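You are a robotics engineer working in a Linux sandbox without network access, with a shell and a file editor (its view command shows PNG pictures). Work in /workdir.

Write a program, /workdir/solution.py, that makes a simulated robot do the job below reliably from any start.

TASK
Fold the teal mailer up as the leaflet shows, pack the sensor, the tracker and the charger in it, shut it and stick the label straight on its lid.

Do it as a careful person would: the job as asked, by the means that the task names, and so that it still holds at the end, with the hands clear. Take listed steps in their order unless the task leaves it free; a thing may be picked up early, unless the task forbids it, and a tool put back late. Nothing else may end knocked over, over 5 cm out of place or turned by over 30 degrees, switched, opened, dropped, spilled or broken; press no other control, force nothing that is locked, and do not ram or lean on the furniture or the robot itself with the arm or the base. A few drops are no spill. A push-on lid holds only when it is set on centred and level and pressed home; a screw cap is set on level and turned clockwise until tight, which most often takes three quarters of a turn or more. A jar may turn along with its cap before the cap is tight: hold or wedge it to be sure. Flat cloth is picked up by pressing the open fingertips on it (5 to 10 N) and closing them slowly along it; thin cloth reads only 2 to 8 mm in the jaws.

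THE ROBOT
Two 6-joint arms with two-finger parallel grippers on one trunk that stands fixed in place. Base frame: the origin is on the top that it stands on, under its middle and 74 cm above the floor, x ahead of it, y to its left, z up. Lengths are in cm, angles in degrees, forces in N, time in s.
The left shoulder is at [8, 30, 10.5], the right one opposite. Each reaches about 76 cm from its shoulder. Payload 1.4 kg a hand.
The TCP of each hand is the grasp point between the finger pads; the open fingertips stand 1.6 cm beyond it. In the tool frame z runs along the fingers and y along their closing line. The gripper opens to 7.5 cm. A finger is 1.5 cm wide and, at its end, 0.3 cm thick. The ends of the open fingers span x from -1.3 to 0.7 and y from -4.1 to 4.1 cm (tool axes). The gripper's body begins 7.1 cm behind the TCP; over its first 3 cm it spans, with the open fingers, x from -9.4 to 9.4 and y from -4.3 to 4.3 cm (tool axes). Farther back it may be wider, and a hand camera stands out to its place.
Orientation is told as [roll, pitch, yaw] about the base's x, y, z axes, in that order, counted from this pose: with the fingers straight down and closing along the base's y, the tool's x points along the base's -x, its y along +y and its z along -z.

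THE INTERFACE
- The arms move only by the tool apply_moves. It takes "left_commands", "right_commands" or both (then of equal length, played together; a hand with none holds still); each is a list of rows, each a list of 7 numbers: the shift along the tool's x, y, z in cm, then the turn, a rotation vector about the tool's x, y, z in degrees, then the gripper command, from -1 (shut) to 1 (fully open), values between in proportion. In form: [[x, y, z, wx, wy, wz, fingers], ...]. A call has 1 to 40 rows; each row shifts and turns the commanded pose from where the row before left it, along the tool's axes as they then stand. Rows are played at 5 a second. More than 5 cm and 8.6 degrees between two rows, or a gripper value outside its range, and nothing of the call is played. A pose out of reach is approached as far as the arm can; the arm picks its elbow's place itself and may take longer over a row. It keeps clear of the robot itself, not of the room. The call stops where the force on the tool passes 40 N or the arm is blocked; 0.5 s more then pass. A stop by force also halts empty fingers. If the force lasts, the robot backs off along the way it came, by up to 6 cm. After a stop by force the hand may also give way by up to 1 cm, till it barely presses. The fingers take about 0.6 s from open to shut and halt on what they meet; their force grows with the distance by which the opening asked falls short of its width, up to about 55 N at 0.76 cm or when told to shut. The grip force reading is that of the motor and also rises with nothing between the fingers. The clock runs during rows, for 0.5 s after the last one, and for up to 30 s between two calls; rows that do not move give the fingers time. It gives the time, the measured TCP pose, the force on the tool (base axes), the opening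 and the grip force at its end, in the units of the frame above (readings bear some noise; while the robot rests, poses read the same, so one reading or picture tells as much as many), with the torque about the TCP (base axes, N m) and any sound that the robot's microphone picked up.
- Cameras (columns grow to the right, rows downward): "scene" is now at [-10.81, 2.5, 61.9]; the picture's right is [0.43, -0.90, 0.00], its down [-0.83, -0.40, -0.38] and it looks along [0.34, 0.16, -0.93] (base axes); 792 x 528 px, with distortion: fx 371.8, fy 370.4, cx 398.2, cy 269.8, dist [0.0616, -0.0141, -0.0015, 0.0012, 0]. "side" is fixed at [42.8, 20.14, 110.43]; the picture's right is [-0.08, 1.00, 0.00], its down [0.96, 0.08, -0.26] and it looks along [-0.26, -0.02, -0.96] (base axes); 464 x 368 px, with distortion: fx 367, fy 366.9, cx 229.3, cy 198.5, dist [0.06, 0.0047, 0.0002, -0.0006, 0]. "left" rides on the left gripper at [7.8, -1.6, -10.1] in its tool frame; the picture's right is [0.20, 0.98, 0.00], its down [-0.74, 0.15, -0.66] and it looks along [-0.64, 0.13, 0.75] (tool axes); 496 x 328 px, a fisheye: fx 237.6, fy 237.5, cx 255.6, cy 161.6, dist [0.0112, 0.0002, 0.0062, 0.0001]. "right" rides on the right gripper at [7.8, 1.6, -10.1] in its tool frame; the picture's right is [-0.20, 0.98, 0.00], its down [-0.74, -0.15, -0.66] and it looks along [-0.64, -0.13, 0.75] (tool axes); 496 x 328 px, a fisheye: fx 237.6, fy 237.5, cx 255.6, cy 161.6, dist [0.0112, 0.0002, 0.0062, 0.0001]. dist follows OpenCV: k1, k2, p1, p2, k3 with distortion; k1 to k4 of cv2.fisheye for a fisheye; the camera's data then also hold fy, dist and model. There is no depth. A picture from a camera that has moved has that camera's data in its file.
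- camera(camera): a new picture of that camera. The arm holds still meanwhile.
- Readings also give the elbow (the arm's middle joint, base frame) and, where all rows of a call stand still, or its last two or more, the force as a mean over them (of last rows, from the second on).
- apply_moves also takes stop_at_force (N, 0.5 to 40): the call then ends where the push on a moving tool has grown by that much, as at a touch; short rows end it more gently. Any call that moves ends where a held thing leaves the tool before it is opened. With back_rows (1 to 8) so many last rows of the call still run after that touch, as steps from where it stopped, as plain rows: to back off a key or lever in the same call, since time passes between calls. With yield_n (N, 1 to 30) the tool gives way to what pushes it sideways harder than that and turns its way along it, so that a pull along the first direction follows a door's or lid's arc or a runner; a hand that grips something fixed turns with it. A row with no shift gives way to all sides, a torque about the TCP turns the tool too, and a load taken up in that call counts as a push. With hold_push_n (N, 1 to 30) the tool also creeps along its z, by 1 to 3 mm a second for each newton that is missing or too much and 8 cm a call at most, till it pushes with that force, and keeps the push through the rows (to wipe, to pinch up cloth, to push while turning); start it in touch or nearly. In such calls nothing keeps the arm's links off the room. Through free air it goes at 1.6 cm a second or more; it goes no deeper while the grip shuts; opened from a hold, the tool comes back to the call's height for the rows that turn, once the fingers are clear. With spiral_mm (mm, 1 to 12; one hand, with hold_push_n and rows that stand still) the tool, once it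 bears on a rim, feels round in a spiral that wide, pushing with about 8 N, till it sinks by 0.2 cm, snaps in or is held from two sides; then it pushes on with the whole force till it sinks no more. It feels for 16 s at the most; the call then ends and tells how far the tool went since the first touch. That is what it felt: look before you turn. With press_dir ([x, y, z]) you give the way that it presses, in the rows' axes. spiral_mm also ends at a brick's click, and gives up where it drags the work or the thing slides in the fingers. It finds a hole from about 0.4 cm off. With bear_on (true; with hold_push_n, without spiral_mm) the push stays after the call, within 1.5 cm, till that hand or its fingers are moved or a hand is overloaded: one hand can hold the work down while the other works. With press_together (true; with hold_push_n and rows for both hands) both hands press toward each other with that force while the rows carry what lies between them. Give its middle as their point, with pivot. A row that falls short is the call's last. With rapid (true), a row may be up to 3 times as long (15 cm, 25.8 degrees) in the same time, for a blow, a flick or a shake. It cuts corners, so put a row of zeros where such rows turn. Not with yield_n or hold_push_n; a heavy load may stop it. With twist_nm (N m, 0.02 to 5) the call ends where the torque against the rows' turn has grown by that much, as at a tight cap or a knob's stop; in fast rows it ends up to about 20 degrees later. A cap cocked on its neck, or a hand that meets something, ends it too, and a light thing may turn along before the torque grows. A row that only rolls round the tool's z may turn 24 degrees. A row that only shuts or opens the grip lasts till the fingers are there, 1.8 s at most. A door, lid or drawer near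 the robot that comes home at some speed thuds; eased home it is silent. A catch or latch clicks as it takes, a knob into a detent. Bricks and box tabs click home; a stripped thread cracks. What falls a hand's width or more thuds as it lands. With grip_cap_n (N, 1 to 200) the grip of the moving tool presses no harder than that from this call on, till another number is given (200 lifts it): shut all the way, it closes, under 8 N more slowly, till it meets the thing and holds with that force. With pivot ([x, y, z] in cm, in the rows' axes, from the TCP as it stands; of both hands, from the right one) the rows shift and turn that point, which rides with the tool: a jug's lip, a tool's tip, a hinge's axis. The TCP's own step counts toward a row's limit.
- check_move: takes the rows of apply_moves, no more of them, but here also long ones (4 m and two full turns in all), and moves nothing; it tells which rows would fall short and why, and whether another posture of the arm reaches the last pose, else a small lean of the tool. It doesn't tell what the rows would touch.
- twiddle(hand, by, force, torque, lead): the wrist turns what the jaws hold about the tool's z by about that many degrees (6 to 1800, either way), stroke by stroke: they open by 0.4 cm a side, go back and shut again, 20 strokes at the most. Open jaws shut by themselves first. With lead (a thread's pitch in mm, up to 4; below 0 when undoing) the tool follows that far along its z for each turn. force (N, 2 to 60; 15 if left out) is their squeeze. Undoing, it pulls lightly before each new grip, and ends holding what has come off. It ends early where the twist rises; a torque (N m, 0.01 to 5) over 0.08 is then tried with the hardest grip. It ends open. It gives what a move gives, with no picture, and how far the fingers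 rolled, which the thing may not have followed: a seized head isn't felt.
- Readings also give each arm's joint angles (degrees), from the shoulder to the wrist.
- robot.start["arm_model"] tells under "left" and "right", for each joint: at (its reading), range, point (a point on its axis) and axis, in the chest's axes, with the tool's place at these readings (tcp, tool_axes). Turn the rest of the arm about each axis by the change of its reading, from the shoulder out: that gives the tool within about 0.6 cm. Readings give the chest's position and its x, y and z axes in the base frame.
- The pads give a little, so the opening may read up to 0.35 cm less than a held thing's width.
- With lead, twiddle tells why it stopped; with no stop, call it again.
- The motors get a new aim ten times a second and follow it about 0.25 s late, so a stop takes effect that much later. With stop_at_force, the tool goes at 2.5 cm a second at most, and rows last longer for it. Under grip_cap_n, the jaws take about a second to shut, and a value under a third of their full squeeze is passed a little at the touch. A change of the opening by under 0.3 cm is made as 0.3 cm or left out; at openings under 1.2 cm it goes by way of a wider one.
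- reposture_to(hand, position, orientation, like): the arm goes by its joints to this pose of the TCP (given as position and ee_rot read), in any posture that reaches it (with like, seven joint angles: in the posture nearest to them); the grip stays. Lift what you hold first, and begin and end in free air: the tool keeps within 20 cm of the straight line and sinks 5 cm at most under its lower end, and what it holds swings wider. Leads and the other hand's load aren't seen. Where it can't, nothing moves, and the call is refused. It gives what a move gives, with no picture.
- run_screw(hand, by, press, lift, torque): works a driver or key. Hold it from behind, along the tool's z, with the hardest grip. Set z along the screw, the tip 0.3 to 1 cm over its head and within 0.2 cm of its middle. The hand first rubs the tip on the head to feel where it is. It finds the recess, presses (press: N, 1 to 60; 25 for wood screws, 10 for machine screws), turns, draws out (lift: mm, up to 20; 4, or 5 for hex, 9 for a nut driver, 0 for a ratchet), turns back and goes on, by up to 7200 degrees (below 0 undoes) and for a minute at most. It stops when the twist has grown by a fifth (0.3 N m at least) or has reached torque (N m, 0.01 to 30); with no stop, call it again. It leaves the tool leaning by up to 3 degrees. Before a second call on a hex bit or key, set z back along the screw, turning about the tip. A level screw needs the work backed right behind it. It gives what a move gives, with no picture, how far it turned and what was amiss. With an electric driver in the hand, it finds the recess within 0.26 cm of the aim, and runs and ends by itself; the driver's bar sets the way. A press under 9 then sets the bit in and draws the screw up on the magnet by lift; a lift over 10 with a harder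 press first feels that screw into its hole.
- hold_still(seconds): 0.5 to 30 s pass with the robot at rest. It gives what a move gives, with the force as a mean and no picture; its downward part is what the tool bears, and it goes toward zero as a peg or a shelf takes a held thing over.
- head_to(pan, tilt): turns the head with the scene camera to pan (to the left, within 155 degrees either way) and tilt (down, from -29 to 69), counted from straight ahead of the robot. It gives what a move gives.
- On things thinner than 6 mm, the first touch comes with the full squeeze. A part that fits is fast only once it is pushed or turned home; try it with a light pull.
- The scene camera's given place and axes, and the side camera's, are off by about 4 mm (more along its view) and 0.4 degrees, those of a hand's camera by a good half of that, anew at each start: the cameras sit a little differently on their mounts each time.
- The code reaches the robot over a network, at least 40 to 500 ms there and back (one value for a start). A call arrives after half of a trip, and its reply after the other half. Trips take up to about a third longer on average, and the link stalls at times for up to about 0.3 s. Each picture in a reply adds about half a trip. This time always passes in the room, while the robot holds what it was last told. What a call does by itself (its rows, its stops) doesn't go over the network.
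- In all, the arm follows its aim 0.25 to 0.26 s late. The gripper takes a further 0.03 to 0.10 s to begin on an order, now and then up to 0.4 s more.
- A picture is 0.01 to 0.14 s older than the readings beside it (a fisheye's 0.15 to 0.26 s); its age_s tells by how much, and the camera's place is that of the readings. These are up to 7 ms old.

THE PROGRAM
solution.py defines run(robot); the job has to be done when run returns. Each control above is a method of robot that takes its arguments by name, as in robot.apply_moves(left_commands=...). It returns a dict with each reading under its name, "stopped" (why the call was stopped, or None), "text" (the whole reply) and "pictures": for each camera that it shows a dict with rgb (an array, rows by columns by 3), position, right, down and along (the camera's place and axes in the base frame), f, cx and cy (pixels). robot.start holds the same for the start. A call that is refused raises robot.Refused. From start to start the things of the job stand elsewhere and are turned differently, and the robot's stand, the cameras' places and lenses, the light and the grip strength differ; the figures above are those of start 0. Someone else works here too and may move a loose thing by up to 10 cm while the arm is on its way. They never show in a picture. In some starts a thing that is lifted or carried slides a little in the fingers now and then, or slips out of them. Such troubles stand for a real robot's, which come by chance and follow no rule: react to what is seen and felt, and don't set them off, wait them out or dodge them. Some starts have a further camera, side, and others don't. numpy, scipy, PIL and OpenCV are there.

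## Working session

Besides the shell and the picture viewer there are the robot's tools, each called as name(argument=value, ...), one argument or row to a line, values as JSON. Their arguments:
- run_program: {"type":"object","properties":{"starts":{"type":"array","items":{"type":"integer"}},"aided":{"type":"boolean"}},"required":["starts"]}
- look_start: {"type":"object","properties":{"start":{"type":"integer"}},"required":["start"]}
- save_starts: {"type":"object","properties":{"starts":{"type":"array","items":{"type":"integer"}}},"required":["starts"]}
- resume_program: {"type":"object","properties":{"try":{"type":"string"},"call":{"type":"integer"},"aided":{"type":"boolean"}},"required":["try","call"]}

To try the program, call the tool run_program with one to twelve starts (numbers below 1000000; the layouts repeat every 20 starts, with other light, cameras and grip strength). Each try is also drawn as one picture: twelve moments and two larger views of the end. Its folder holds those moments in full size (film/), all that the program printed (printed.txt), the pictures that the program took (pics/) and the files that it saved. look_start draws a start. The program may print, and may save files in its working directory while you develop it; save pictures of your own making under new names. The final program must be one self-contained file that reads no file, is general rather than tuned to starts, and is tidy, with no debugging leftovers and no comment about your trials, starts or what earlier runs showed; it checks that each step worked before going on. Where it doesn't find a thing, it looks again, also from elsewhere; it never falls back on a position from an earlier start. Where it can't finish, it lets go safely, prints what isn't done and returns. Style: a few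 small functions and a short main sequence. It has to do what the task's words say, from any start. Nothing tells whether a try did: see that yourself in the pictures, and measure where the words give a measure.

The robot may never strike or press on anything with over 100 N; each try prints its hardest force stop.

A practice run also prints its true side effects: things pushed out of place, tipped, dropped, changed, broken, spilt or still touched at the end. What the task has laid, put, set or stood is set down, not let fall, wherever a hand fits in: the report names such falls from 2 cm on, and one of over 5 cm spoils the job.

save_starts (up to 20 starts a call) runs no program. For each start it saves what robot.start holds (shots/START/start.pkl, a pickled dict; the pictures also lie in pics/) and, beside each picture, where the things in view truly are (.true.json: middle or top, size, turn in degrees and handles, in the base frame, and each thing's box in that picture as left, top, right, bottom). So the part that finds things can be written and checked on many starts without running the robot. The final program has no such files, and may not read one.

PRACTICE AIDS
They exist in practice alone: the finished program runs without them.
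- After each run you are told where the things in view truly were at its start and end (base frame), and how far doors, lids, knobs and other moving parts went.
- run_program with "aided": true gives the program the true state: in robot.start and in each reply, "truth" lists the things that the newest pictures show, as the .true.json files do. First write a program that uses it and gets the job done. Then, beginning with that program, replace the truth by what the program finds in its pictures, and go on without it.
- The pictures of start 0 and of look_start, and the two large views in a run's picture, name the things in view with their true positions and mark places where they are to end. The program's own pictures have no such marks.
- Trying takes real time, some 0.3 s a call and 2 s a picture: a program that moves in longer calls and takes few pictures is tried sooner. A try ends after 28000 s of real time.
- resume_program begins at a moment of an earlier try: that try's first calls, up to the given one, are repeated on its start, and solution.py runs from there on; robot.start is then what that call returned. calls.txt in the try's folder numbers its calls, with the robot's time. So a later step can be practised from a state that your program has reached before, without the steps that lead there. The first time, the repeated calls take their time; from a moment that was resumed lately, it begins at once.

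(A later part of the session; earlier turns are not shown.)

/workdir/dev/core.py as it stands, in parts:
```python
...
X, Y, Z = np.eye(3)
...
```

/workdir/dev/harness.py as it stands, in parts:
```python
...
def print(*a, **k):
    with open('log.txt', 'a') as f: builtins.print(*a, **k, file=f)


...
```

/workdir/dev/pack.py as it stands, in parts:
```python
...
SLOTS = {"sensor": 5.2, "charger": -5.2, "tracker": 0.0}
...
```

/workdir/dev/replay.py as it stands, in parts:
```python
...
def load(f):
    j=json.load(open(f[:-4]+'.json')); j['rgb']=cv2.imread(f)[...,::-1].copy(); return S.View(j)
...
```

View /workdir/runs/057_start99/film.png

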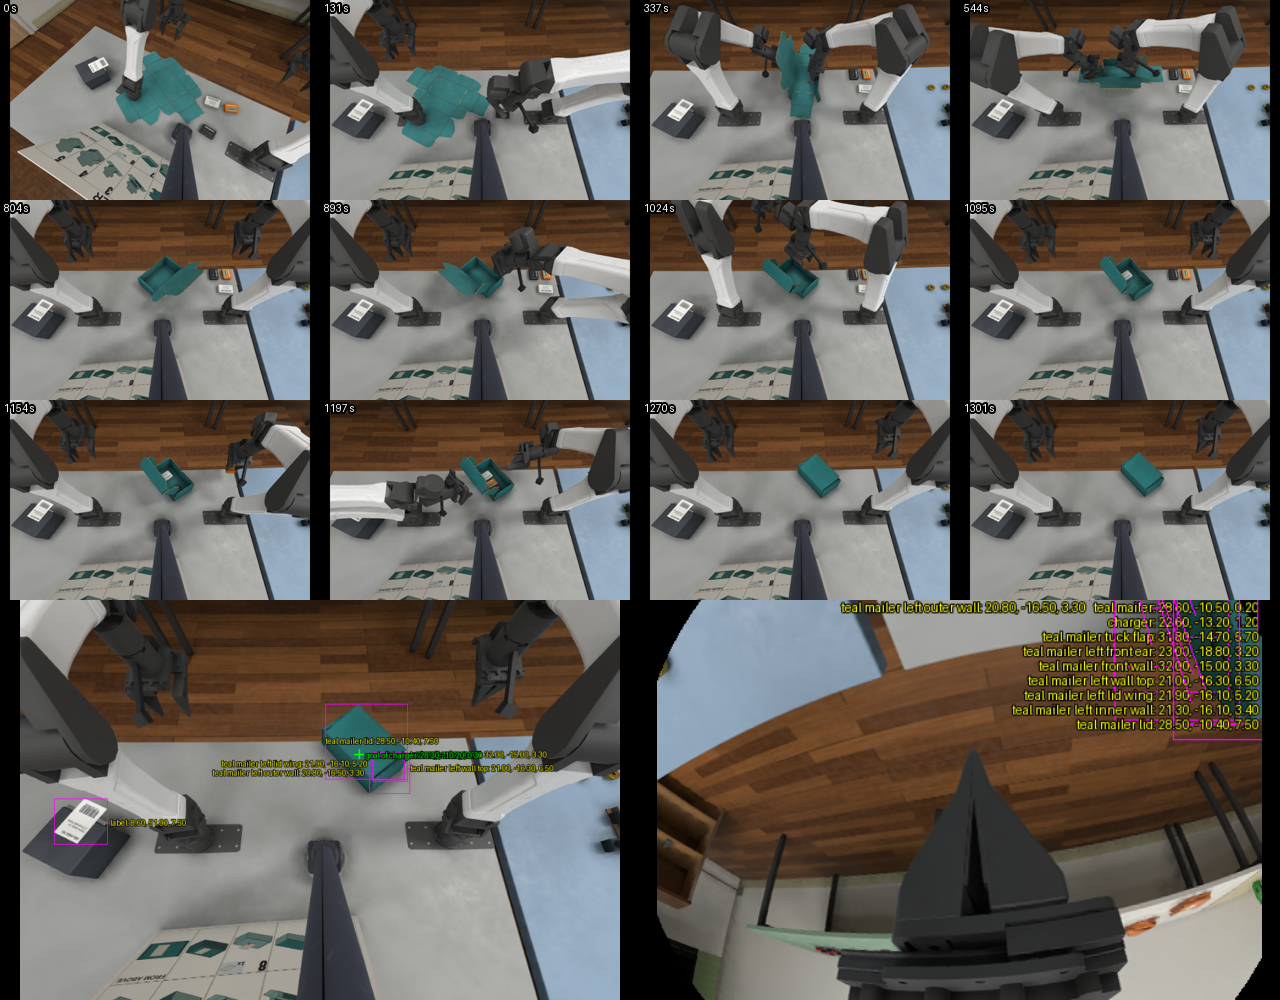

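```bash
cd /workdir; cat runs/057_start99/printed.txt | tail -5; ls runs/057_start99/pics | sed -n '150,400p' | tr '\n' ' ' | sed 's/[0-9]*_[a-z]*.json //g'; cat dev/harness.py
```

```text
387_scene.png 389_scene.png 394_scene.png 399_side.png 405_scene.png 408_scene.png 417_scene.png 419_scene.png 424_side.png 429_scene.png 433_scene.png 436_scene.png 446_scene.png 447_scene.png 450_right.png 454_scene.png 466_scene.png 467_scene.png 469_scene.png 472_right.png 476_scene.png 485_scene.png 486_scene.png 488_scene.png 491_right.png 495_scene.png 506_scene.png 507_scene.png 510_scene.png 513_side.png 521_side.png 524_side.png 528_scene.png 530_scene.png 532_side.png 536_scene.png 538_scene.png 540_side.png 544_scene.png 
import os, pickle, time, builtins, traceback
np.set_printoptions(precision=2, suppress=True, linewidth=220)
TRUE = {}
def print(*a, **k):
    with open('log.txt', 'a') as f: builtins.print(*a, **k, file=f)


USUAL = ('text', 'clock', 'chest position', 'chest axes', 'head pan, tilt', 'pictures', 'truth')


class Counting:
    """Dev only: counts the calls, and keeps the truth and readings beside each picture."""
    def __init__(s, robot, n=0): s.robot, s.n, s.start, s.Refused, s.log, s.last, s.shot = robot, n, robot.start, robot.Refused, [], robot.start, {}
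    def __getattr__(s, name):
        def call(**k):
            s.n += 1
            if name == 'apply_moves' and BREAK and s.n >= BREAK[0] and len(next(iter(k.values()))) > 12:
                BREAK.pop(0); s.robot.apply_moves(**{a: b[:len(b) // 2] for a, b in k.items()}); raise s.Refused('fake')
            r = getattr(s.robot, name)(**k)
            if 'truth' in r: TRUE.update({t['name']: t for t in r['truth']})
            if name == 'camera':
                if 'click' in r['text']: print('     ! camera heard', s.n, r['text'][:200])
                s.shot = {t['name']: t for t in r.get('truth', [])}
                s.log.append((s.n, k['camera'], r.get('truth'), s.last.get('left_joint angles'), s.last.get('right_joint angles')))
            elif name != 'check_move':
                s.last = r
                odd = [f'{k[:26]}: {str(v)[:90]}' for k, v in r.items() if k not in USUAL and not k.startswith(('left_', 'right_')) and 'allow' not in k and not k.startswith(('stopped in', 'stops so far')) and v]
                if odd: print('     !', s.n, r['clock'], *odd)
            return r
        return call


def show(job, *arms, tag=''):
    for a in arms:
        p, R = a.pose()
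        print('   ', job.robot.n, job.robot.last['clock'], tag, a.name[0], 'aim', a.aim.p.round(1), 'err', (p - a.aim.p).round(1), np.degrees(turn_of(R @ a.aim.R.T)).round(), 'F', a.force.round(), 'w', a.gap)


def local(job, box, *arms):
    for a in arms:
        at = lambda p: box.local(p).round(1)
        p, R = a.pose()
        print('   ', job.robot.n, job.robot.last['clock'], a.name[0], 'aim', at(a.aim.p), 'is', at(p), 'rot', round(np.degrees(np.linalg.norm(turn_of(R @ a.aim.R.T)))), 'F', (box.axes.T @ a.force).round(), 'w', a.gap)


NAMES = {'outer': 'outer wall', 'top': 'wall top', 'inner': 'inner wall', 'wing': 'lid wing', 'front': 'front wall', 'back': 'back wall', 'tuck': 'tuck flap'}
def true_name(k): return 'teal mailer ' + (NAMES.get(k, k) if isinstance(k, str) else ('right ' if k[1] > 0 else 'left ') + NAMES.get(k[0], k[0]))
def true_folds(T): return {k: T[true_name(k)]['now'] for k in PANELS if true_name(k) in T}
def short(k): return k[:5] if isinstance(k, str) else k[0].replace('front ear', 'fe').replace('back ear', 'be') + '+-'[k[1] < 0]
def true_box(): t = TRUE['teal mailer']; return np.array([*t['centre'][:2], wrapped(t['yaw'] - 90)])


def truth(job, tag=''):
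    if not TRUE: return
    job.robot.camera(camera='side' if job.has_side else 'scene')
    t = job.robot.shot.get('teal mailer')
    print('    T', job.robot.n, tag, t and f"box {true_box().round(1)} z {t['centre'][2]} tilt {t['tilt']}",
          *[f'{short(k)} {v:.0f}' for k, v in true_folds(job.robot.shot).items() if abs(v) > 1.5 and (k not in job.captive or abs(v - 90) > 6)])


def compare(job, found, plan, loose):
    out = ['  L' if loose else '  l', job.robot.n, job.robot.last['clock'], getattr(plan, 'dbg', [None])[0]]
    if found:
        x = np.array([found[0].x, found[0].y, found[0].yaw]); out.append(x.round(1))
    if 'teal mailer' in TRUE:
        T, now, t = true_folds(TRUE), true_folds(job.robot.shot), true_box()
        out += ['err', np.r_[x[:2] - t[:2], wrapped(x[2] - t[2])].round(1)] if found else ['NOT FOUND', t]
        if TRUE['teal mailer']['tilt'] > 2: out.append(f"tilt {TRUE['teal mailer']['tilt']}")
        if found and loose:
            out += [f"{short(k)} {found[1][k]:.0f}/{T.get(k, np.nan):.0f}{'' if k in now else '?'}" for k in loose]
            out += [f"({short(k)} {job.folds.get(k, 0):.0f}/{v:.0f})" for k, v in now.items() if k not in loose and abs(v - job.folds.get(k, 0)) > 6]
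    elif found: out += [f"{short(k)} {found[1][k]:.0f}" for k in loose]
    print(*out)
    if hasattr(plan, 'dbg'):
        cv2.imwrite(f'fit_{job.robot.n:04}.jpg', np.hstack([plan.rgb[..., ::-1], np.dstack([plan.heed * 60, plan.dbg[1] * 255, plan.dbg[2] * 255])]).clip(0, 255).astype(np.uint8))


def compare_thing(job, name, thing, arm):
    out = ['  F', job.robot.n, name, arm.name if arm else 'scene', thing and np.array([thing.x, thing.y, thing.yaw]).round(1)]
    if name in TRUE:
        t = TRUE[name]; yaw = t['yaw'] - 90 * (name == 'label')
        out += ['err', np.r_[thing.x - t['centre'][0], thing.y - t['centre'][1], wrapped(thing.yaw - yaw, 180)].round(1)] if thing else ['true', t['centre'], yaw]
        out += [f"z {t['centre'][2]} tilt {t.get('tilt')}", '' if name in job.robot.shot else 'STALE']
    print(*out)


def compare_held(job, plan, shown):
    out = ['  H', job.robot.n, plan.dbg[0].round(1), round(float(plan.dbg[1]), 1)]
    if 'label' in TRUE:
        t = TRUE['label']; out += ['true', (shown.axes.T @ (np.array(t['centre']) - job.left.pose()[0])).round(1), round(wrapped(t['yaw'] - 90 - shown.yaw, 180)), t.get('tilt')]
    print(*out)
    cv2.imwrite(f'fit_{job.robot.n:04}.jpg', np.hstack([plan.rgb[..., ::-1], np.dstack([plan.heed * 60, plan.dbg[2] * 255, plan.dbg[3] * 255])]).clip(0, 255).astype(np.uint8))


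Job.compare, Job.compare_thing, Job.compare_held = compare, compare_thing, compare_held
Job.depth = Job.k = Job.skip = Job.step = 0


def mark(start):
    return (start['clock'], tuple(start['left_joint angles']), tuple(start['right_joint angles']))


class Enough(Exception): pass


TRACE, REAL = [], [time.time()]
plain_note = Rig.note
def note(job, reply):
    import sys
    f, who = sys._getframe(1), []
    while f and len(who) < 6: who.append(f.f_code.co_name); f = f.f_back
    before = {a.name: dict(aim=freeze(a.aim), goal=a.goal, way=a.way, trim=a.trim, cmd=getattr(a, 'cmd', None), zero=a.zero) for a in job.arms}
    cut = plain_note(job, reply)
    for a in job.arms: before[a.name].update(q=a.q, bent=a.bent(), pose=a.pose(), force=a.force, gap=a.gap)
    TRACE.append((job.robot.n, reply['clock'], who, cut, job.box and (job.box.x, job.box.y, job.box.yaw), before))
    if time.time() - REAL[0] > 60: print('  SLOW', job.robot.n, who[2], round(time.time() - REAL[0]))
    REAL[0] = time.time()
    if SPY and SPY[0] <= job.robot.n <= SPY[1]: truth(job, ' '.join(who[1:4]))
    return cut
Rig.note = note


def checkpoint(job, step, k, tag):
    job.wait(0.5)
    name = f'ck_{step}_{k}'
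    pickle.dump((step, k, job.robot.n, freeze({'TRUE': TRUE, **{a: b for a, b in job.__dict__.items() if a not in ('robot', 'arms')}})), open(name + '.pkl', 'wb'))
    open(name + '.mark', 'w').write(repr(mark(job.robot.last)))
    print(f'== {step}.{k} {tag} call {job.robot.n} t {job.robot.last["clock"]} cpu {time.process_time():.0f}')
    pickle.dump(job.robot.log, open('log.pkl', 'wb')); pickle.dump(TRACE, open('trace.pkl', 'wb'))
    if (step, k) >= LAST: raise Enough


plain_insist = Job.insist
def insist(job, act, done, failure, tries=3):
    top = job.depth == 0 and 'put in place' not in failure
    if top:
        job.k += 1
        if job.k <= job.skip: return
    job.depth += 1
    count = [0]
    def counted():
        count[0] += 1
        if count[0] > 1: print('  AGAIN', count[0], failure)
        act()
    try: plain_insist(job, counted, done, failure, tries)
    finally: job.depth -= 1
    if top: checkpoint(job, job.step, job.k, failure[:30])
Job.insist = insist


def run(robot):
    state = None
    if robot.start['clock'] > 0:
        import glob
        for path in sorted(glob.glob('/workdir/runs/*/ck_*.mark'), reverse=True):
            if open(path).read() == repr(mark(robot.start)):
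                state = pickle.load(open(path[:-5] + '.pkl', 'rb')); print('resumed', path); break
    if state is None and FORCE: state = pickle.load(open(f'/workdir/runs/{FORCE}.pkl', 'rb'))
    if state is None:
        robot = Counting(robot); job = Job(robot); done = skip = 0
        job.has_side = 'side' in robot.start['pictures']
    else:
        done, skip, n, fields = state
        robot = Counting(robot, n); job = Job.__new__(Job); job.__dict__.update(thaw(fields)); job.robot = robot
        job.arms = job.left, job.right; TRUE.update(job.__dict__.pop('TRUE', {}))
        if FORCE:
            for arm in job.arms: job.anchor(arm, robot.start)
    try:
        for k, (step, _) in list(enumerate(STEPS))[done:]:
            job.step, job.k, job.depth, job.skip = k, 0, 0, skip if k == done else 0
            step(job)
            if job.k == 0 or k == len(STEPS) - 1: checkpoint(job, k + 1, 0, step.__name__)
        print('ALL DONE')
    except Enough:
        pass
    except (Stuck, robot.Refused) as why:
        print('STUCK', repr(why), job.robot.n)
        with suppress(Stuck, robot.Refused):
            job.let_go()
            job.aside()
    except Exception:
        print('CRASH', traceback.format_exc())
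    finally:
        pickle.dump(robot.log, open('log.pkl', 'wb'))
        pickle.dump(TRACE, open('trace.pkl', 'wb'))


def freeze(x):
    if isinstance(x, dict): return {k: freeze(v) for k, v in x.items()}
    if isinstance(x, (list, tuple)): return type(x)(freeze(v) for v in x)
    if type(x).__name__ in globals() and hasattr(x, '__dict__'): return {'__class__': type(x).__name__, **freeze(x.__dict__)}
    return x


def thaw(x):
    if isinstance(x, dict):
        x = {k: thaw(v) for k, v in x.items()}
        if '__class__' in x:
            c = globals()[x.pop('__class__')]; o = c.__new__(c); o.__dict__.update(x); return o
        return x
    if isinstance(x, (list, tuple)): return type(x)(thaw(v) for v in x)
    return x


LAST, BREAK, SPY, SPOIL, FORCE = (99, 0), [], None, [], None
```

```bash
cd /workdir; cat > /tmp/z.py <<'E'
import cv2, numpy as np, json
out=[]
for n in ['510_scene','513_side','521_side','524_side','528_scene','544_scene']:
    im=cv2.imread(f'runs/057_start99/pics/{n}.png'); j=json.load(open(f'runs/057_start99/pics/{n}.json'))
    p=np.array([26,-6,5.])-np.array(j['position']); r,d,a=[np.array(j[k]) for k in('right','down','along')]
    u=int(j['cx']+j['f']*p@r/(p@a)); v=int(j['cy']+j['f']*p@d/(p@a)); h=80 if 'scene' in n else 55
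    c=im[max(0,v-h):v+h,max(0,u-h):u+h]; c=cv2.resize(c,(500,500),interpolation=cv2.INTER_CUBIC); c=(255*(c/255.)**0.7).astype(np.uint8); cv2.putText(c,n,(5,20),0,0.6,(0,255,255),2); out.append(c)
cv2.imwrite('/tmp/v.png',np.vstack([np.hstack(out[:3]),np.hstack(out[3:])]))
E
python3 /tmp/z.py; python3 - <<'E'
import pickle
L=pickle.load(open('/workdir/runs/057_start99/log.pkl','rb'))
for n,cam,T,_,_ in L:
    if n>=354 and T:
        d={t['name']:t for t in T}
        print(n,cam,{k.replace('teal mailer ',''):round(v['now']) for k,v in d.items() if 'now' in v and ('wing' in k or 'lid' in k or 'tuck' in k)})
E
```

```text
354 scene {'right lid wing': -1, 'tuck flap': -1, 'lid': -44}
356 scene {'left lid wing': 90, 'lid': -44}
361 scene {'right lid wing': -1, 'left lid wing': 90, 'tuck flap': -1}
366 side {'right lid wing': 153, 'lid': -43, 'tuck flap': -1}
372 scene {'right lid wing': 91, 'tuck flap': -1, 'lid': -43}
375 scene {}
384 scene {'right lid wing': 91, 'tuck flap': -1, 'lid': -43}
386 scene {'tuck flap': -1, 'lid': -43, 'right lid wing': 91, 'left lid wing': 90}
391 side {'tuck flap': 129, 'lid': -35, 'right lid wing': 91, 'left lid wing': 90}
396 scene {'right lid wing': 91, 'tuck flap': 75, 'lid': -37}
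400 scene {'right lid wing': 91, 'lid': -37, 'tuck flap': 75}
403 scene {}
413 scene {'right lid wing': 91, 'tuck flap': 75}
414 scene {'right lid wing': 91, 'tuck flap': 75}
417 right {'right lid wing': 91, 'left lid wing': 90, 'tuck flap': 75}
421 scene {'right lid wing': 91, 'left lid wing': 90, 'tuck flap': 75}
433 scene {'right lid wing': 91, 'tuck flap': 75}
434 scene {'right lid wing': 91, 'tuck flap': 75}
436 scene {'right lid wing': 91, 'tuck flap': 75}
439 right {'left lid wing': 90, 'right lid wing': 91}
443 scene {'left lid wing': 90}
452 scene {'right lid wing': 91, 'tuck flap': 75}
453 scene {'right lid wing': 91, 'tuck flap': 75}
455 scene {'right lid wing': 91, 'tuck flap': 75}
458 right {'right lid wing': 91, 'tuck flap': 75}
462 scene {'right lid wing': 91, 'tuck flap': 75, 'left lid wing': 81}
473 scene {'right lid wing': 91, 'tuck flap': 75}
474 scene {'right lid wing': 91, 'tuck flap': 75}
477 scene {'lid': -39, 'tuck flap': 75, 'left lid wing': 81, 'right lid wing': 91}
480 side {'lid': 47, 'tuck flap': 74, 'left lid wing': 88}
488 side {'tuck flap': 119, 'lid': 70, 'left lid wing': 89, 'right lid wing': 91}
491 side {'lid': 78, 'tuck flap': 100, 'left lid wing': 89}
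495 scene {'tuck flap': 100, 'left lid wing': 89, 'lid': 78, 'right lid wing': 91}
497 scene {'lid': 78, 'tuck flap': 100, 'left lid wing': 89, 'right lid wing': 91}
499 side {'lid': 78, 'tuck flap': 100, 'left lid wing': 89, 'right lid wing': 91}
503 scene {'tuck flap': 100, 'left lid wing': 89, 'lid': 78, 'right lid wing': 91}
505 scene {'lid': 78, 'tuck flap': 100, 'left lid wing': 89, 'right lid wing': 91}
507 side {'lid': 78, 'tuck flap': 100, 'left lid wing': 89, 'right lid wing': 91}
511 scene {'tuck flap': 100, 'left lid wing': 89, 'lid': 78, 'right lid wing': 91}
```

View /tmp/v.png

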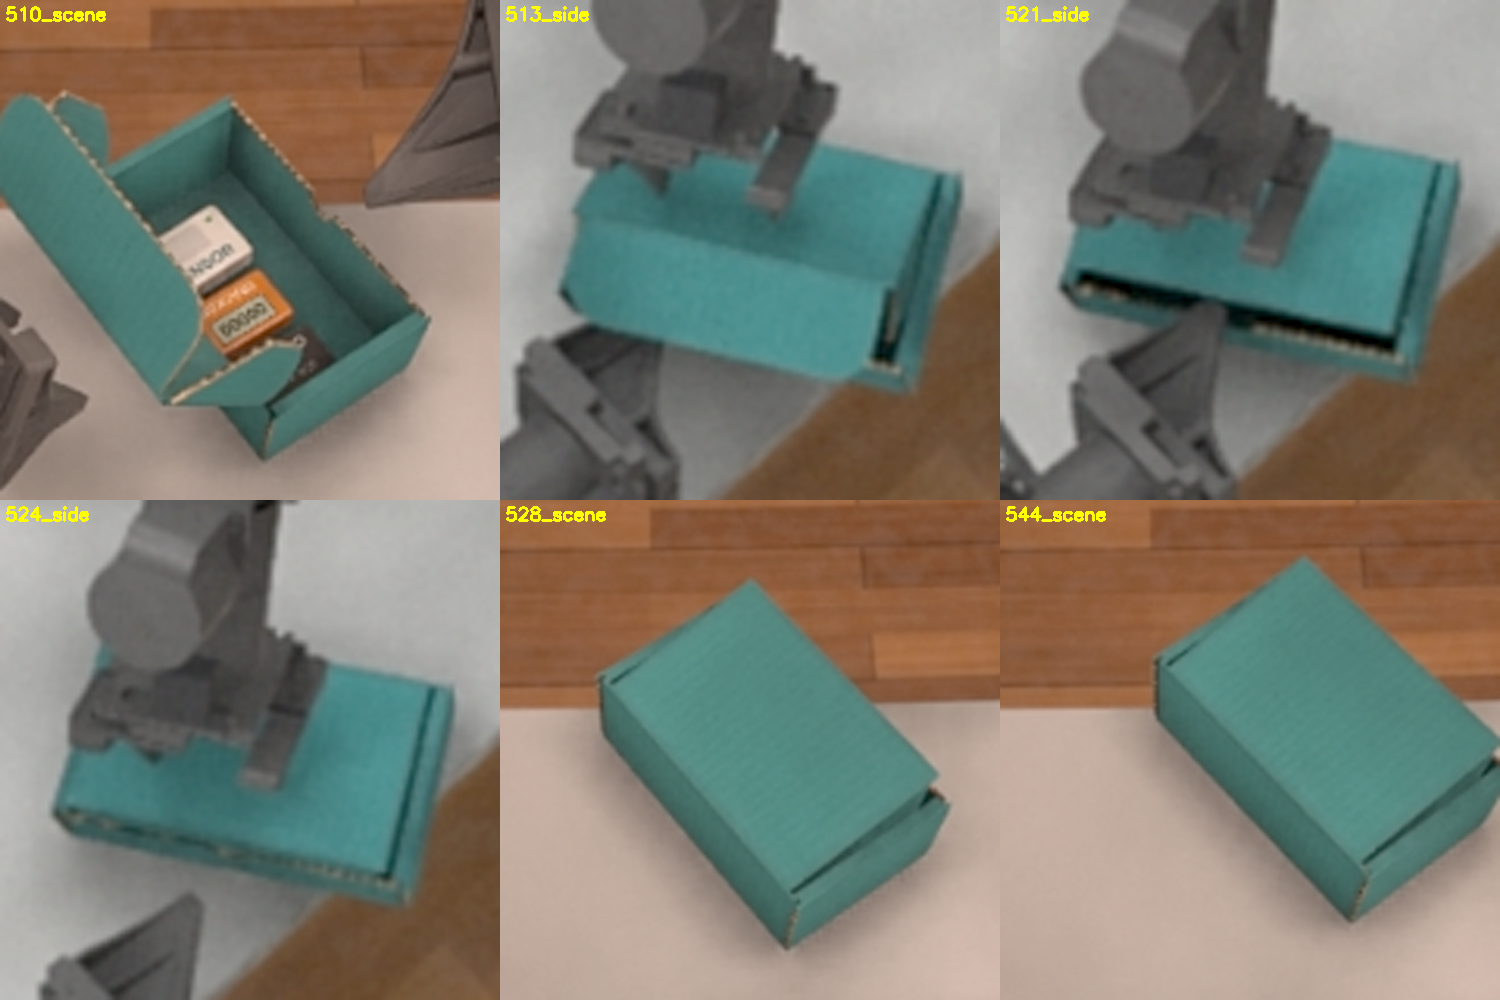

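```bash
cd /workdir; cat dev/pack.py; sed -n 1,60p dev/fold.py
```

```text
from lid import *

SLOTS = {"sensor": 5.2, "charger": -5.2, "tracker": 0.0}


def holding(job, name):
    if abs(job.right.gap - SIZES[name][1]) > 0.8:
        raise Stuck(f"the {name} is not in the fingers")


def come_over(job, name, thing, grasp):
    """Bring the hand over a thing and, after a closer look from it, down to just above; tells the aim on the thing."""
    arm = job.right
    job.travel({arm: thing.aim(*grasp).but(by=7 * Z, gap=OPEN)})
    closer = find_thing(name, job.plan((thing.x, thing.y), 16, SIZES[name][2], arm))
    job.compare_thing(name, closer, arm)  # DEV
    if closer:
        closer = Frame(closer.x, closer.y, thing.yaw + wrapped(closer.yaw - thing.yaw, 180))
        if closer.differs(thing, 2, 15):
            raise Stuck(f"the {name} has been moved")
    aim = (closer or thing).aim(*grasp)
    job.move({arm: aim.but(by=2.5 * Z)}, 10, rest=1)
    job.settle([arm])
    if np.linalg.norm((arm.pose()[0] - aim.p)[:2]) > 0.8:
        raise Stuck(f"the hand does not get over the {name}")
    return aim


def take(job, name, thing, grasp):
    arm, aim = job.right, come_over(job, name, thing, grasp)
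    job.move({arm: [aim, aim, aim.but(gap=0)]}, 8, rest=4)
    show(job, arm, tag=name)  # DEV
    job.lift(arm, by=5)
    holding(job, name)


def set_down(job, name, aim, opening):
    arm = job.right
    job.move({arm: aim.but(by=1.5 * Z)}, 10, rest=1)
    job.settle([arm])
    job.move({arm: [aim, aim.but(force=-3 * Z)]}, 5, rest=1)
    show(job, arm, tag='down')  # DEV
    holding(job, name)
    aim = aim.but(p=(*aim.p[:2], max(aim.p[2], arm.pose()[0][2])))
    loose = aim.but(gap=arm.gap + opening)
    job.move({arm: [aim] + [loose] * 3 + [loose.but(by=-3 * aim.R[:, 2]), loose.but(by=5 * Z - 3 * aim.R[:, 2])]})


def reachable_grasp(job, name, thing, tilts, room):
    """The first grasp across a thing's width, told in its frame, that the right hand has room for."""
    for tilt in tilts:
        for heading in (0, 180):
            grasp = (0, 0, 0.5), hand(heading, tilt), SIZES[name][1] + 2.4
            aim = thing.aim(*grasp)
            if job.right.reaches([aim, aim.but(by=7 * Z)], room) and job.allows(job.right, aim):
                return grasp
    return None


def draw_out(job, name, thing):
    """Slide a thing that lies too near the mast or the arm's foot toward the open table beside the mailer."""
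    shift = (23, min(-12, surface(job.box, job.folds)[:, 1].min() - 5), 0) - thing.at((0, 0, 0))
    shift *= min(1, 15 / np.linalg.norm(shift))

    def merit(press):
        aim = thing.aim(*press)
        return min(4, *(job.right.room(aim.but(by=by)) for by in (0, 7 * Z, shift / 2, shift))) - 10 * aim.R[2, 2]

    presses = sorted((((0, 0, SIZES[name][2]), hand(heading, tilt)) for heading in range(0, 360, 15) for tilt in (-15, 15, -25, 25)), key=merit)[::-1]
    press = next((press for press in presses[:10] if job.allows(job.right, thing.aim(*press))), presses[0])
    drag(job, job.right, come_over(job, name, thing, press), shift)


def parking(job, name):
    return {"sensor": Frame(job.edge - 12.7, -32, -80), "tracker": Frame(job.edge - 4.2, -35, 0), "charger": Frame(job.edge - 4.2, -28, 0)}[name]


def park(job, name):
    """Put a thing by, beyond the sweep of the blank and where it is easy to take again."""
    thing = job.find(name)
    grasp = reachable_grasp(job, name, thing, (20, 10, 0, -10, -20), 3)
    if grasp is None:
        draw_out(job, name, thing)
        return
    down, _ = first_reached(job.right, ([aim, aim.but(by=5 * Z)] for by in (0, 180, 15, -15, 165, 195)
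                                        for aim in [parking(job, name).aim((0, 0, 0.5), turn(Z, by) @ grasp[1])]))
    take(job, name, thing, grasp)
    job.travel({job.right: down.but(by=5 * Z)})
    holding(job, name)
    set_down(job, name, down, 1.6)


def clear_table(job):
    for name in ("sensor", "tracker", "charger"):
        job.insist(lambda: park(job, name), lambda: not job.find(name).differs(parking(job, name), 2.5, 180), f"the {name} lies in the way", tries=7)


def put_in(job, name):
    arm, thing = job.right, job.find(name)
    grasp = reachable_grasp(job, name, thing, (20, 10, 30), 0.7)
    if grasp is None:
        park(job, name)
        raise Stuck(f"the {name} had to be turned first")
    take(job, name, thing, grasp)
    job.look()
    down = job.box.aim((-0.4, SLOTS[name], 0.8), hand(180, 20, -2.3 * SLOTS[name]))
    near = Aim((job.box.x + 2, job.box.y - 15, 5.5), hand(job.box.yaw + 180, 20))
    job.travel({arm: near}, np.inf)
    holding(job, name)
    job.move({arm: [near.but(by=4.5 * Z), down.but(by=9 * Z - 2 * down.R[:, 2] * (1, 1, 0))]}, rest=1)
    job.settle([arm], 0.5, 2)
    holding(job, name)
    job.move({arm: down.but(by=-4 * down.R[:, 2])})
    set_down(job, name, down, 0.8)
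    job.lift(arm, by=3)


def left_out(job, name):
    thing = find_thing(name, job.plan((17, -8), 38, SIZES[name][2]))
    job.compare_thing(name, thing, None)  # DEV
    return thing and (np.abs(job.box.local(thing.at((0, 0, 0)))) > (5.65, 9.8, 1)).any()


def pack(job):
    """Turn the box so that the label will go on easily, and lay the three things in it side by side."""
    (_, skew, _), _ = choose_grip(job.left, find_label(job))
    place_box(job, 8, -6, -55 - max(skew, 0))
    for name in SLOTS:
        job.insist(lambda: put_in(job, name), lambda: not left_out(job, name), f"the {name} is not in the mailer", tries=5)
from core import *


def wrapped(degrees, period=360):
    return (degrees + period / 2) % period - period / 2


class Frame:
    """A thing's axes on the table: u to its front, v to the side that is worked on (the left if side is 1), z up."""

    def __init__(self, x, y, yaw, side=1):
        self.x, self.y, self.yaw, self.side = x, y, yaw, side
        self.axes = turn(Z, yaw) * [1, side, 1]

    def on(self, side):
        return Frame(self.x, self.y, self.yaw, side)

    def at(self, p):
        return self.axes @ p + [self.x, self.y, 0]

    def local(self, p):
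        return self.axes.T @ (p - self.at((0, 0, 0)))

    def differs(self, other, distance, degrees):
        return np.hypot(self.x - other.x, self.y - other.y) > distance or abs(wrapped(self.yaw - other.yaw)) > degrees

    def aim(self, p, R, gap=0.0, force=(0, 0, 0), finger=None):
        """An aim told in this frame; with finger, p is the tip of the finger that lies that way."""
        if finger is not None:
            p = p - np.sign(R[:, 1] @ finger) * R[:, 1] * gap / 2
        return Aim(self.at(p), self.axes @ R * [1, self.side, 1], gap, self.axes @ force)


def way(heading, dip):
    """A direction by its heading and its angle below the level."""
    heading, dip = np.radians([heading, dip])
    return np.array([np.cos(heading) * np.cos(dip), np.sin(heading) * np.cos(dip), -np.sin(dip)])


HALF_PANELS = {
    "outer": ("floor", [(5.65, 9.82), (5.65, 16.12), (-5.65, 16.12), (-5.65, 9.82)]),
    "top": ("outer", [(5.5, 16.12), (5.35, 16.8), (-5.35, 16.8), (-5.5, 16.12)]),
    "inner": ("top", [(5.35, 16.8), (5.05, 23.0), (-5.05, 23.0), (-5.35, 16.8)]),
    "front ear": ("front", [(11.75, 9.48), (11.7, 12.2), (10.25, 14.6), (5.9, 14.6), (5.9, 9.48)]),
    "back ear": ("back", [(-5.9, 9.48), (-5.9, 14.6), (-10.25, 14.6), (-11.7, 12.2), (-11.75, 9.48)]),
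    "wing": ("lid", [(-11.95, 8.65), (-12.3, 9.6), (-13, 11), (-14.6, 12.6), (-16.9, 14.1), (-20.4, 14.1), (-22.25, 8.65)])}
PANELS = {
    "floor": (None, [(5.65, 9.82), (-5.65, 9.82), (-5.65, -9.82), (5.65, -9.82)]),
    "front": ("floor", [(5.65, -9.48), (11.93, -9.48), (11.93, -1.3), (11.0, 0), (11.93, 1.3), (11.93, 9.48), (5.65, 9.48)]),
    "back": ("floor", [(-5.65, 9.48), (-11.95, 9.48), (-11.95, -9.48), (-5.65, -9.48)]),
    "lid": ("back", [(-11.95, 8.65), (-23, 8.65), (-23, -8.65), (-11.95, -8.65)]),
    "tuck": ("lid", [(-23, 8.3), (-26.6, 8.3), (-27.6, 8), (-28.35, 7.3), (-28.65, 6.3),
                     (-28.65, -6.3), (-28.35, -7.3), (-27.6, -8), (-26.6, -8.3), (-23, -8.3)]),
    **{(name, side): ((parent, side) if parent in HALF_PANELS else parent, [(u, v * side) for u, v in outline[::side]])
       for side in (1, -1) for name, (parent, outline) in HALF_PANELS.items()}}


def panels(box, folds):
    """Corners and normal of each panel, with every crease folded up by its angle in folds."""
    placed, shapes = {None: (box.on(1).axes, box.at((0, 0, 0)))}, {}
```

```bash
cd /workdir; cat > /tmp/w.py <<'E'
import pickle, glob, numpy as np, sys
rows=[]
for d in sorted(glob.glob('/workdir/runs/0[45]*_start*/log.pkl')):
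    try: L=pickle.load(open(d,'rb'))
    except Exception: continue
    got={}; lid=None
    for n,cam,T,_,_ in L:
        if not T: continue
        t={x['name']:x for x in T}
        if 'teal mailer lid' in t: lid=t['teal mailer lid']['now']
        if 'teal mailer' not in t: continue
        b=t['teal mailer']; yaw=np.radians(b['yaw']-90); X=np.array([np.cos(yaw),np.sin(yaw)]); Y=np.array([-X[1],X[0]])
        for nm in('sensor','tracker','charger'):
            if nm in t and 1.0<t[nm]['centre'][2]<1.6:
                q=np.array(t[nm]['centre'][:2])-b['centre'][:2]
                u,v=q@X,q@Y
                if abs(u)<6 and abs(v)<9:
                    a=np.radians(t[nm]['yaw'])-yaw; sz=t[nm].get('size')
                    ext=abs(np.sin(a))*sz[0]/2+abs(np.cos(a))*sz[1]/2
                    got[nm]=(round(u,1),round(v,1),round(abs(v)+ext,2))
    if len(got)>=2: print(d.split('/')[3],'lid',round(lid),got)
E
python3 /tmp/w.py | cut -c1-200 | sed 's/np.float64//g' | tail -50
```

```text
046_start12 lid 91 {'sensor': ((-1.3), (4.4), (6.75)), 'charger': ((-0.9), (-6.1), (8.31)), 'tracker': ((-1.2), (-0.8), 
046_start13 lid 91 {'sensor': ((-0.7), (5.2), (7.5)), 'charger': ((-1.2), (-5.8), (8.04)), 'tracker': ((-0.5), (-0.2), n
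046_start15 lid 91 {'sensor': ((-0.5), (4.7), (7.04)), 'charger': ((-0.3), (-6.3), (8.66)), 'tracker': ((-0.8), (-0.9), 
046_start3 lid 92 {'sensor': ((-0.4), (4.7), (7.0)), 'charger': ((0.2), (-5.9), (8.14)), 'tracker': ((-0.8), (-0.6), np.
046_start6 lid 91 {'sensor': ((-0.7), (5.3), (7.65)), 'charger': ((-0.8), (-5.4), (7.59)), 'tracker': ((-0.6), (0.0), np
046_start8 lid 91 {'sensor': ((-0.5), (4.9), (7.24)), 'charger': ((-0.7), (-5.8), (8.09)), 'tracker': ((-0.8), (-0.4), n
049_start1 lid 91 {'sensor': ((-0.6), (4.6), (6.94)), 'charger': ((-0.0), (-6.3), (8.56)), 'tracker': ((-0.4), (-0.9), n
049_start11 lid 91 {'sensor': ((-0.5), (4.7), (6.97)), 'charger': ((-1.1), (-6.1), (8.35)), 'tracker': ((-0.6), (-0.7), 
049_start16 lid 91 {'sensor': ((-1.0), (5.2), (7.6)), 'charger': ((-1.4), (-5.6), (7.84)), 'tracker': ((-0.6), (-0.3), n
049_start17 lid 91 {'sensor': ((-1.0), (5.1), (7.51)), 'charger': ((-0.3), (-5.8), (8.08)), 'tracker': ((-0.7), (-0.4), 
049_start18 lid 91 {'sensor': ((-0.8), (4.8), (7.12)), 'charger': ((-1.5), (-5.8), (8.02)), 'tracker': ((-0.8), (-0.6), 
049_start19 lid 91 {'sensor': ((-0.5), (4.5), (6.76)), 'charger': ((-0.3), (-6.4), (8.57)), 'tracker': ((-0.7), (-1.1), 
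049_start22 lid 91 {'sensor': ((-0.8), (4.8), (7.06)), 'charger': ((-1.4), (-5.9), (8.25)), 'tracker': ((-0.4), (-0.4), 
049_start24 lid 91 {'sensor': ((-0.9), (4.8), (7.04)), 'charger': ((-1.1), (-5.8), (8.11)), 'tracker': ((-0.6), (-0.5), 
049_start27 lid 91 {'sensor': ((-0.6), (5.4), (7.66)), 'charger': ((-0.9), (-5.5), (7.77)), 'tracker': ((-0.8), (-0.1), 
049_start3 lid 91 {'sensor': ((-0.6), (4.9), (7.17)), 'charger': ((-0.2), (-6.0), (8.33)), 'tracker': ((-0.6), (-0.7), n
049_start5 lid 91 {'sensor': ((-0.4), (4.9), (7.26)), 'charger': ((-0.8), (-5.9), (8.09)), 'tracker': ((-0.5), (-0.4), n
049_start9 lid 91 {'sensor': ((-0.5), (4.6), (6.89)), 'charger': ((-1.0), (-6.1), (8.45)), 'tracker': ((-0.7), (-0.9), n
050_start18 lid 92 {'sensor': ((-0.6), (4.8), (7.02)), 'charger': ((-1.2), (-5.8), (7.98)), 'tracker': ((-0.5), (-0.5), 
050_start22 lid 92 {'sensor': ((-0.8), (4.8), (7.07)), 'charger': ((-1.4), (-6.1), (8.38)), 'tracker': ((-0.5), (-0.5), 
050_start39 lid 91 {'sensor': ((-0.4), (4.8), (7.24)), 'charger': ((-1.1), (-5.9), (8.2)), 'tracker': ((-0.2), (-0.6), n
050_start40 lid 92 {'sensor': ((-2.0), (4.9), (7.22)), 'charger': ((-1.5), (-5.8), (8.09)), 'tracker': ((-0.7), (-0.4), 
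050_start46 lid 92 {'sensor': ((-1.0), (5.1), (7.52)), 'charger': ((-1.4), (-5.7), (7.92)), 'tracker': ((-0.6), (-0.2), 
050_start48 lid 92 {'sensor': ((-0.7), (4.8), (7.07)), 'charger': ((-1.3), (-5.9), (8.16)), 'tracker': ((-0.8), (-0.6), 
050_start50 lid 92 {'sensor': ((-1.1), (5.1), (7.3)), 'charger': ((-1.0), (-6.1), (8.3)), 'tracker': ((-0.9), (-0.8), np
050_start52 lid 92 {'sensor': ((-1.3), (4.9), (7.19)), 'charger': ((-1.9), (-6.0), (8.26)), 'tracker': ((-1.3), (-0.4), 
050_start53 lid 92 {'sensor': ((-0.8), (5.0), (7.34)), 'charger': ((-1.4), (-5.9), (8.2)), 'tracker': ((-0.9), (-0.4), n
053_start61 lid 92 {'sensor': ((-0.9), (4.9), (7.12)), 'charger': ((-1.0), (-6.0), (8.29)), 'tracker': ((-0.7), (-0.7), 
053_start63 lid 92 {'sensor': ((-1.1), (4.8), (7.14)), 'charger': ((-1.0), (-5.9), (8.17)), 'tracker': ((-0.6), (-0.5), 
053_start65 lid 92 {'sensor': ((-0.8), (5.0), (7.34)), 'charger': ((-1.1), (-6.0), (8.24)), 'tracker': ((-0.7), (-1.0), 
053_start67 lid 92 {'sensor': ((-0.5), (4.9), (7.18)), 'charger': ((-1.3), (-5.6), (7.9)), 'tracker': ((-0.6), (-0.5), n
053_start69 lid -39 {'sensor': ((-0.5), (4.6), (6.9)), 'charger': ((-0.7), (-5.9), (8.12))}
053_start71 lid 92 {'sensor': ((-0.7), (5.0), (7.29)), 'charger': ((-0.7), (-6.0), (8.16)), 'tracker': ((-0.7), (-0.7), 
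053_start72 lid 92 {'sensor': ((-0.9), (5.2), (7.41)), 'charger': ((-1.6), (-5.8), (8.11)), 'tracker': ((-0.8), (-0.5), 
053_start74 lid 92 {'sensor': ((-0.7), (4.9), (7.23)), 'charger': ((-1.2), (-5.9), (8.12)), 'tracker': ((-0.6), (-0.5), 
053_start75 lid 92 {'sensor': ((-0.5), (4.9), (7.24)), 'charger': ((0.1), (-5.8), (8.2)), 'tracker': ((-0.8), (-0.6), np
053_start76 lid 92 {'sensor': ((-0.8), (5.0), (7.3)), 'charger': ((-1.1), (-5.6), (7.88)), 'tracker': ((-0.4), (-0.5), n
053_start77 lid 91 {'sensor': ((-0.8), (4.7), (7.06)), 'charger': ((-1.1), (-5.8), (8.07)), 'tracker': ((-0.8), (-0.6), 
057_start107 lid 92 {'sensor': ((-0.7), (5.0), (7.29)), 'charger': ((-1.3), (-5.8), (7.96)), 'tracker': ((-0.3), (-0.3),
057_start108 lid 92 {'sensor': ((-0.7), (5.4), (7.65)), 'charger': ((-1.1), (-5.4), (7.75)), 'tracker': ((-0.8), (-0.3),
057_start90 lid 92 {'sensor': ((-0.6), (5.4), (7.73)), 'charger': ((-1.3), (-5.5), (7.77)), 'tracker': ((-0.8), (-0.6), 
057_start91 lid 91 {'sensor': ((-0.9), (4.7), (6.91)), 'charger': ((-1.1), (-6.2), (8.47)), 'tracker': ((-0.8), (-0.9), 
057_start92 lid 92 {'sensor': ((-0.9), (5.3), (7.54)), 'charger': ((-1.5), (-5.4), (7.75)), 'tracker': ((-1.0), (-0.2), 
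057_start93 lid 92 {'sensor': ((-1.0), (5.1), (7.38)), 'charger': ((-1.4), (-5.7), (7.97)), 'tracker': ((-0.5), (-0.5), 
057_start94 lid 92 {'sensor': ((-0.8), (5.2), (7.49)), 'charger': ((-1.4), (-5.8), (7.98)), 'tracker': ((-0.7), (-0.6), 
057_start95 lid 92 {'sensor': ((-1.2), (4.6), (7.03)), 'charger': ((-1.2), (-6.0), (8.22)), 'tracker': ((-1.0), (-0.6), 
057_start96 lid 92 {'sensor': ((-0.9), (5.0), (7.39)), 'charger': ((-0.8), (-5.5), (7.75)), 'tracker': ((-0.3), (-0.3), 
057_start97 lid 92 {'sensor': ((-0.9), (5.4), (7.62)), 'charger': ((-0.2), (-5.5), (7.69)), 'tracker': ((-0.5), (-0.2), 
057_start98 lid 92 {'sensor': ((-0.7), (5.0), (7.29)), 'charger': ((-0.9), (-5.8), (8.1)), 'tracker': ((-0.6), (-0.7), n
057_start99 lid 78 {'sensor': ((-1.4), (4.1), (6.42)), 'charger': ((-1.5), (-6.4), (8.69)), 'tracker': ((-1.5), (-1.3), 
```

```bash
cd /workdir
head -30 /tmp/mc2.txt | cut -c1-200; awk '{print $2,$3}' /tmp/mc2.txt | sort | uniq -c | sort -rn | head; pgrep -af mc2; cat dev/mc2.py
```

```text
## 100 box 25 18 -14; sen 15 -5 99; tra 21 -9 107; cha 2 -6 71; lab 12 56 7;
   draw [ 1.66 -6.19  1.8 ] [14.47 -3.94  0.  ]
  clear_table 352 rclr=-0.3@232 rTob=0.4@223
  raise_walls 474 rz=-0.2@87 arms=1.1@113 lz=-2.5@326 lob=-1.4@357
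## 101 box 26 14 18; sen 23 -17 128; tra 22 -16 133; cha 2 -8 106; lab 9 48 30;
   draw [ 2.14 -7.95  1.8 ] [14.35 -4.38  0.  ]
   draw [ 10.75 -10.57   1.8 ] [12.25 -3.74  0.  ]
  clear_table 411 rTob=1.6@220
  raise_walls 475 rmiss=-2.3@42 arms=1.1@113 lz=-2.5@327 lob=-1.2@429
## 102 box 18 18 21; sen 18 -10 87; tra 22 -14 134; cha 2 -15 76; lab 15 55 32;
   draw [  2.4  -14.91   1.8 ] [14.85  2.1   0.  ]
  clear_table 336 rmiss=-0.4@327 rJ4=1.5@327
  raise_walls 509 rmiss=-1.0@51 rJ4=1.5@51 arms=1.1@134 lz=-2.5@361 lob=-1.3@399
## 103 box 19 12 -20; sen 27 -7 54; tra 14 -12 108; cha 5 -11 112; lab 8 60 -16;
   draw [  5.14 -11.19   1.8 ] [14.38 -4.28  0.  ]
  clear_table 337
  raise_walls 484 rmiss=-2.0@50 rz=-0.2@97 arms=1.1@123 lz=-2.5@336 lob=-1.2@438
## 104 box 25 20 -18; sen 16 -16 113; tra 20 -16 103; cha 11 -15 93; lab 14 59 -23;
   draw [ 10.54 -15.34   1.8 ] [12.46  3.34  0.  ]
  clear_table 352 rJ4=1.9@250
  raise_walls 476 rz=-0.2@89 arms=1.1@115 lz=-2.5@328 lob=-1.3@366
## 105 box 23 25 -26; sen 22 -15 64; tra 22 -14 100; cha 3 -10 111; lab 4 51 -15;
   draw [  3.   -10.44   1.8 ] [14.95 -1.17  0.  ]
  clear_table 327
  raise_walls 539 rz=-0.2@152 arms=1.1@179 lz=-2.5@391 lob=-1.3@429
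## 106 box 27 9 -24; sen 21 -5 57; tra 15 -19 74; cha -0 -10 51; lab 19 50 -17;
   draw [ 14.56 -18.51   1.7 ] [ 8.44 -0.86  0.  ]
   draw [-0.23 -9.64  1.8 ] [13.84 -5.79  0.  ]
  clear_table 374
  raise_walls 479 rmiss=-1.7@45 rz=-0.2@92 arms=1.1@119 lz=-2.5@331 lob=-1.3@369
      3 284 
      2 [ 0.76
      2 491 arms=1.1@115
      2 482 rmiss=-1.7@47
      2 479 rmiss=-1.7@45
      2 352 
      2 337 
      2 334 
      2 327 
      2 317 
from kinjob import *
for s in range(int(sys.argv[1]),int(sys.argv[2])):
    r=np.random.default_rng(s); U=r.uniform
    box=Frame(U(16,27),U(8,25),U(-32,32))
    T={'sensor':Frame(U(14,29),U(-23,-4),U(45,135)),'tracker':Frame(U(10,24),U(-21,-8),U(45,135)),'charger':Frame(U(-1,13),U(-16,-6),U(45,135)),'label':Frame(U(0,19),U(48,61),U(-40,38))}
    j=KJ(box,{},T); CUR[0]=j; print('##',s,*[f'{k[:3]} {t.x:.0f} {t.y:.0f} {t.yaw:.0f};' for k,t in {'box':box,**T}.items()],flush=True)
    for step in (pack.clear_table,steps.raise_walls):
        j.carrying=step.__name__=='clear_table'
        try: step(j); j.report('  '+step.__name__)
        except Stuck as e: print('  STUCK',step.__name__,e); break
```

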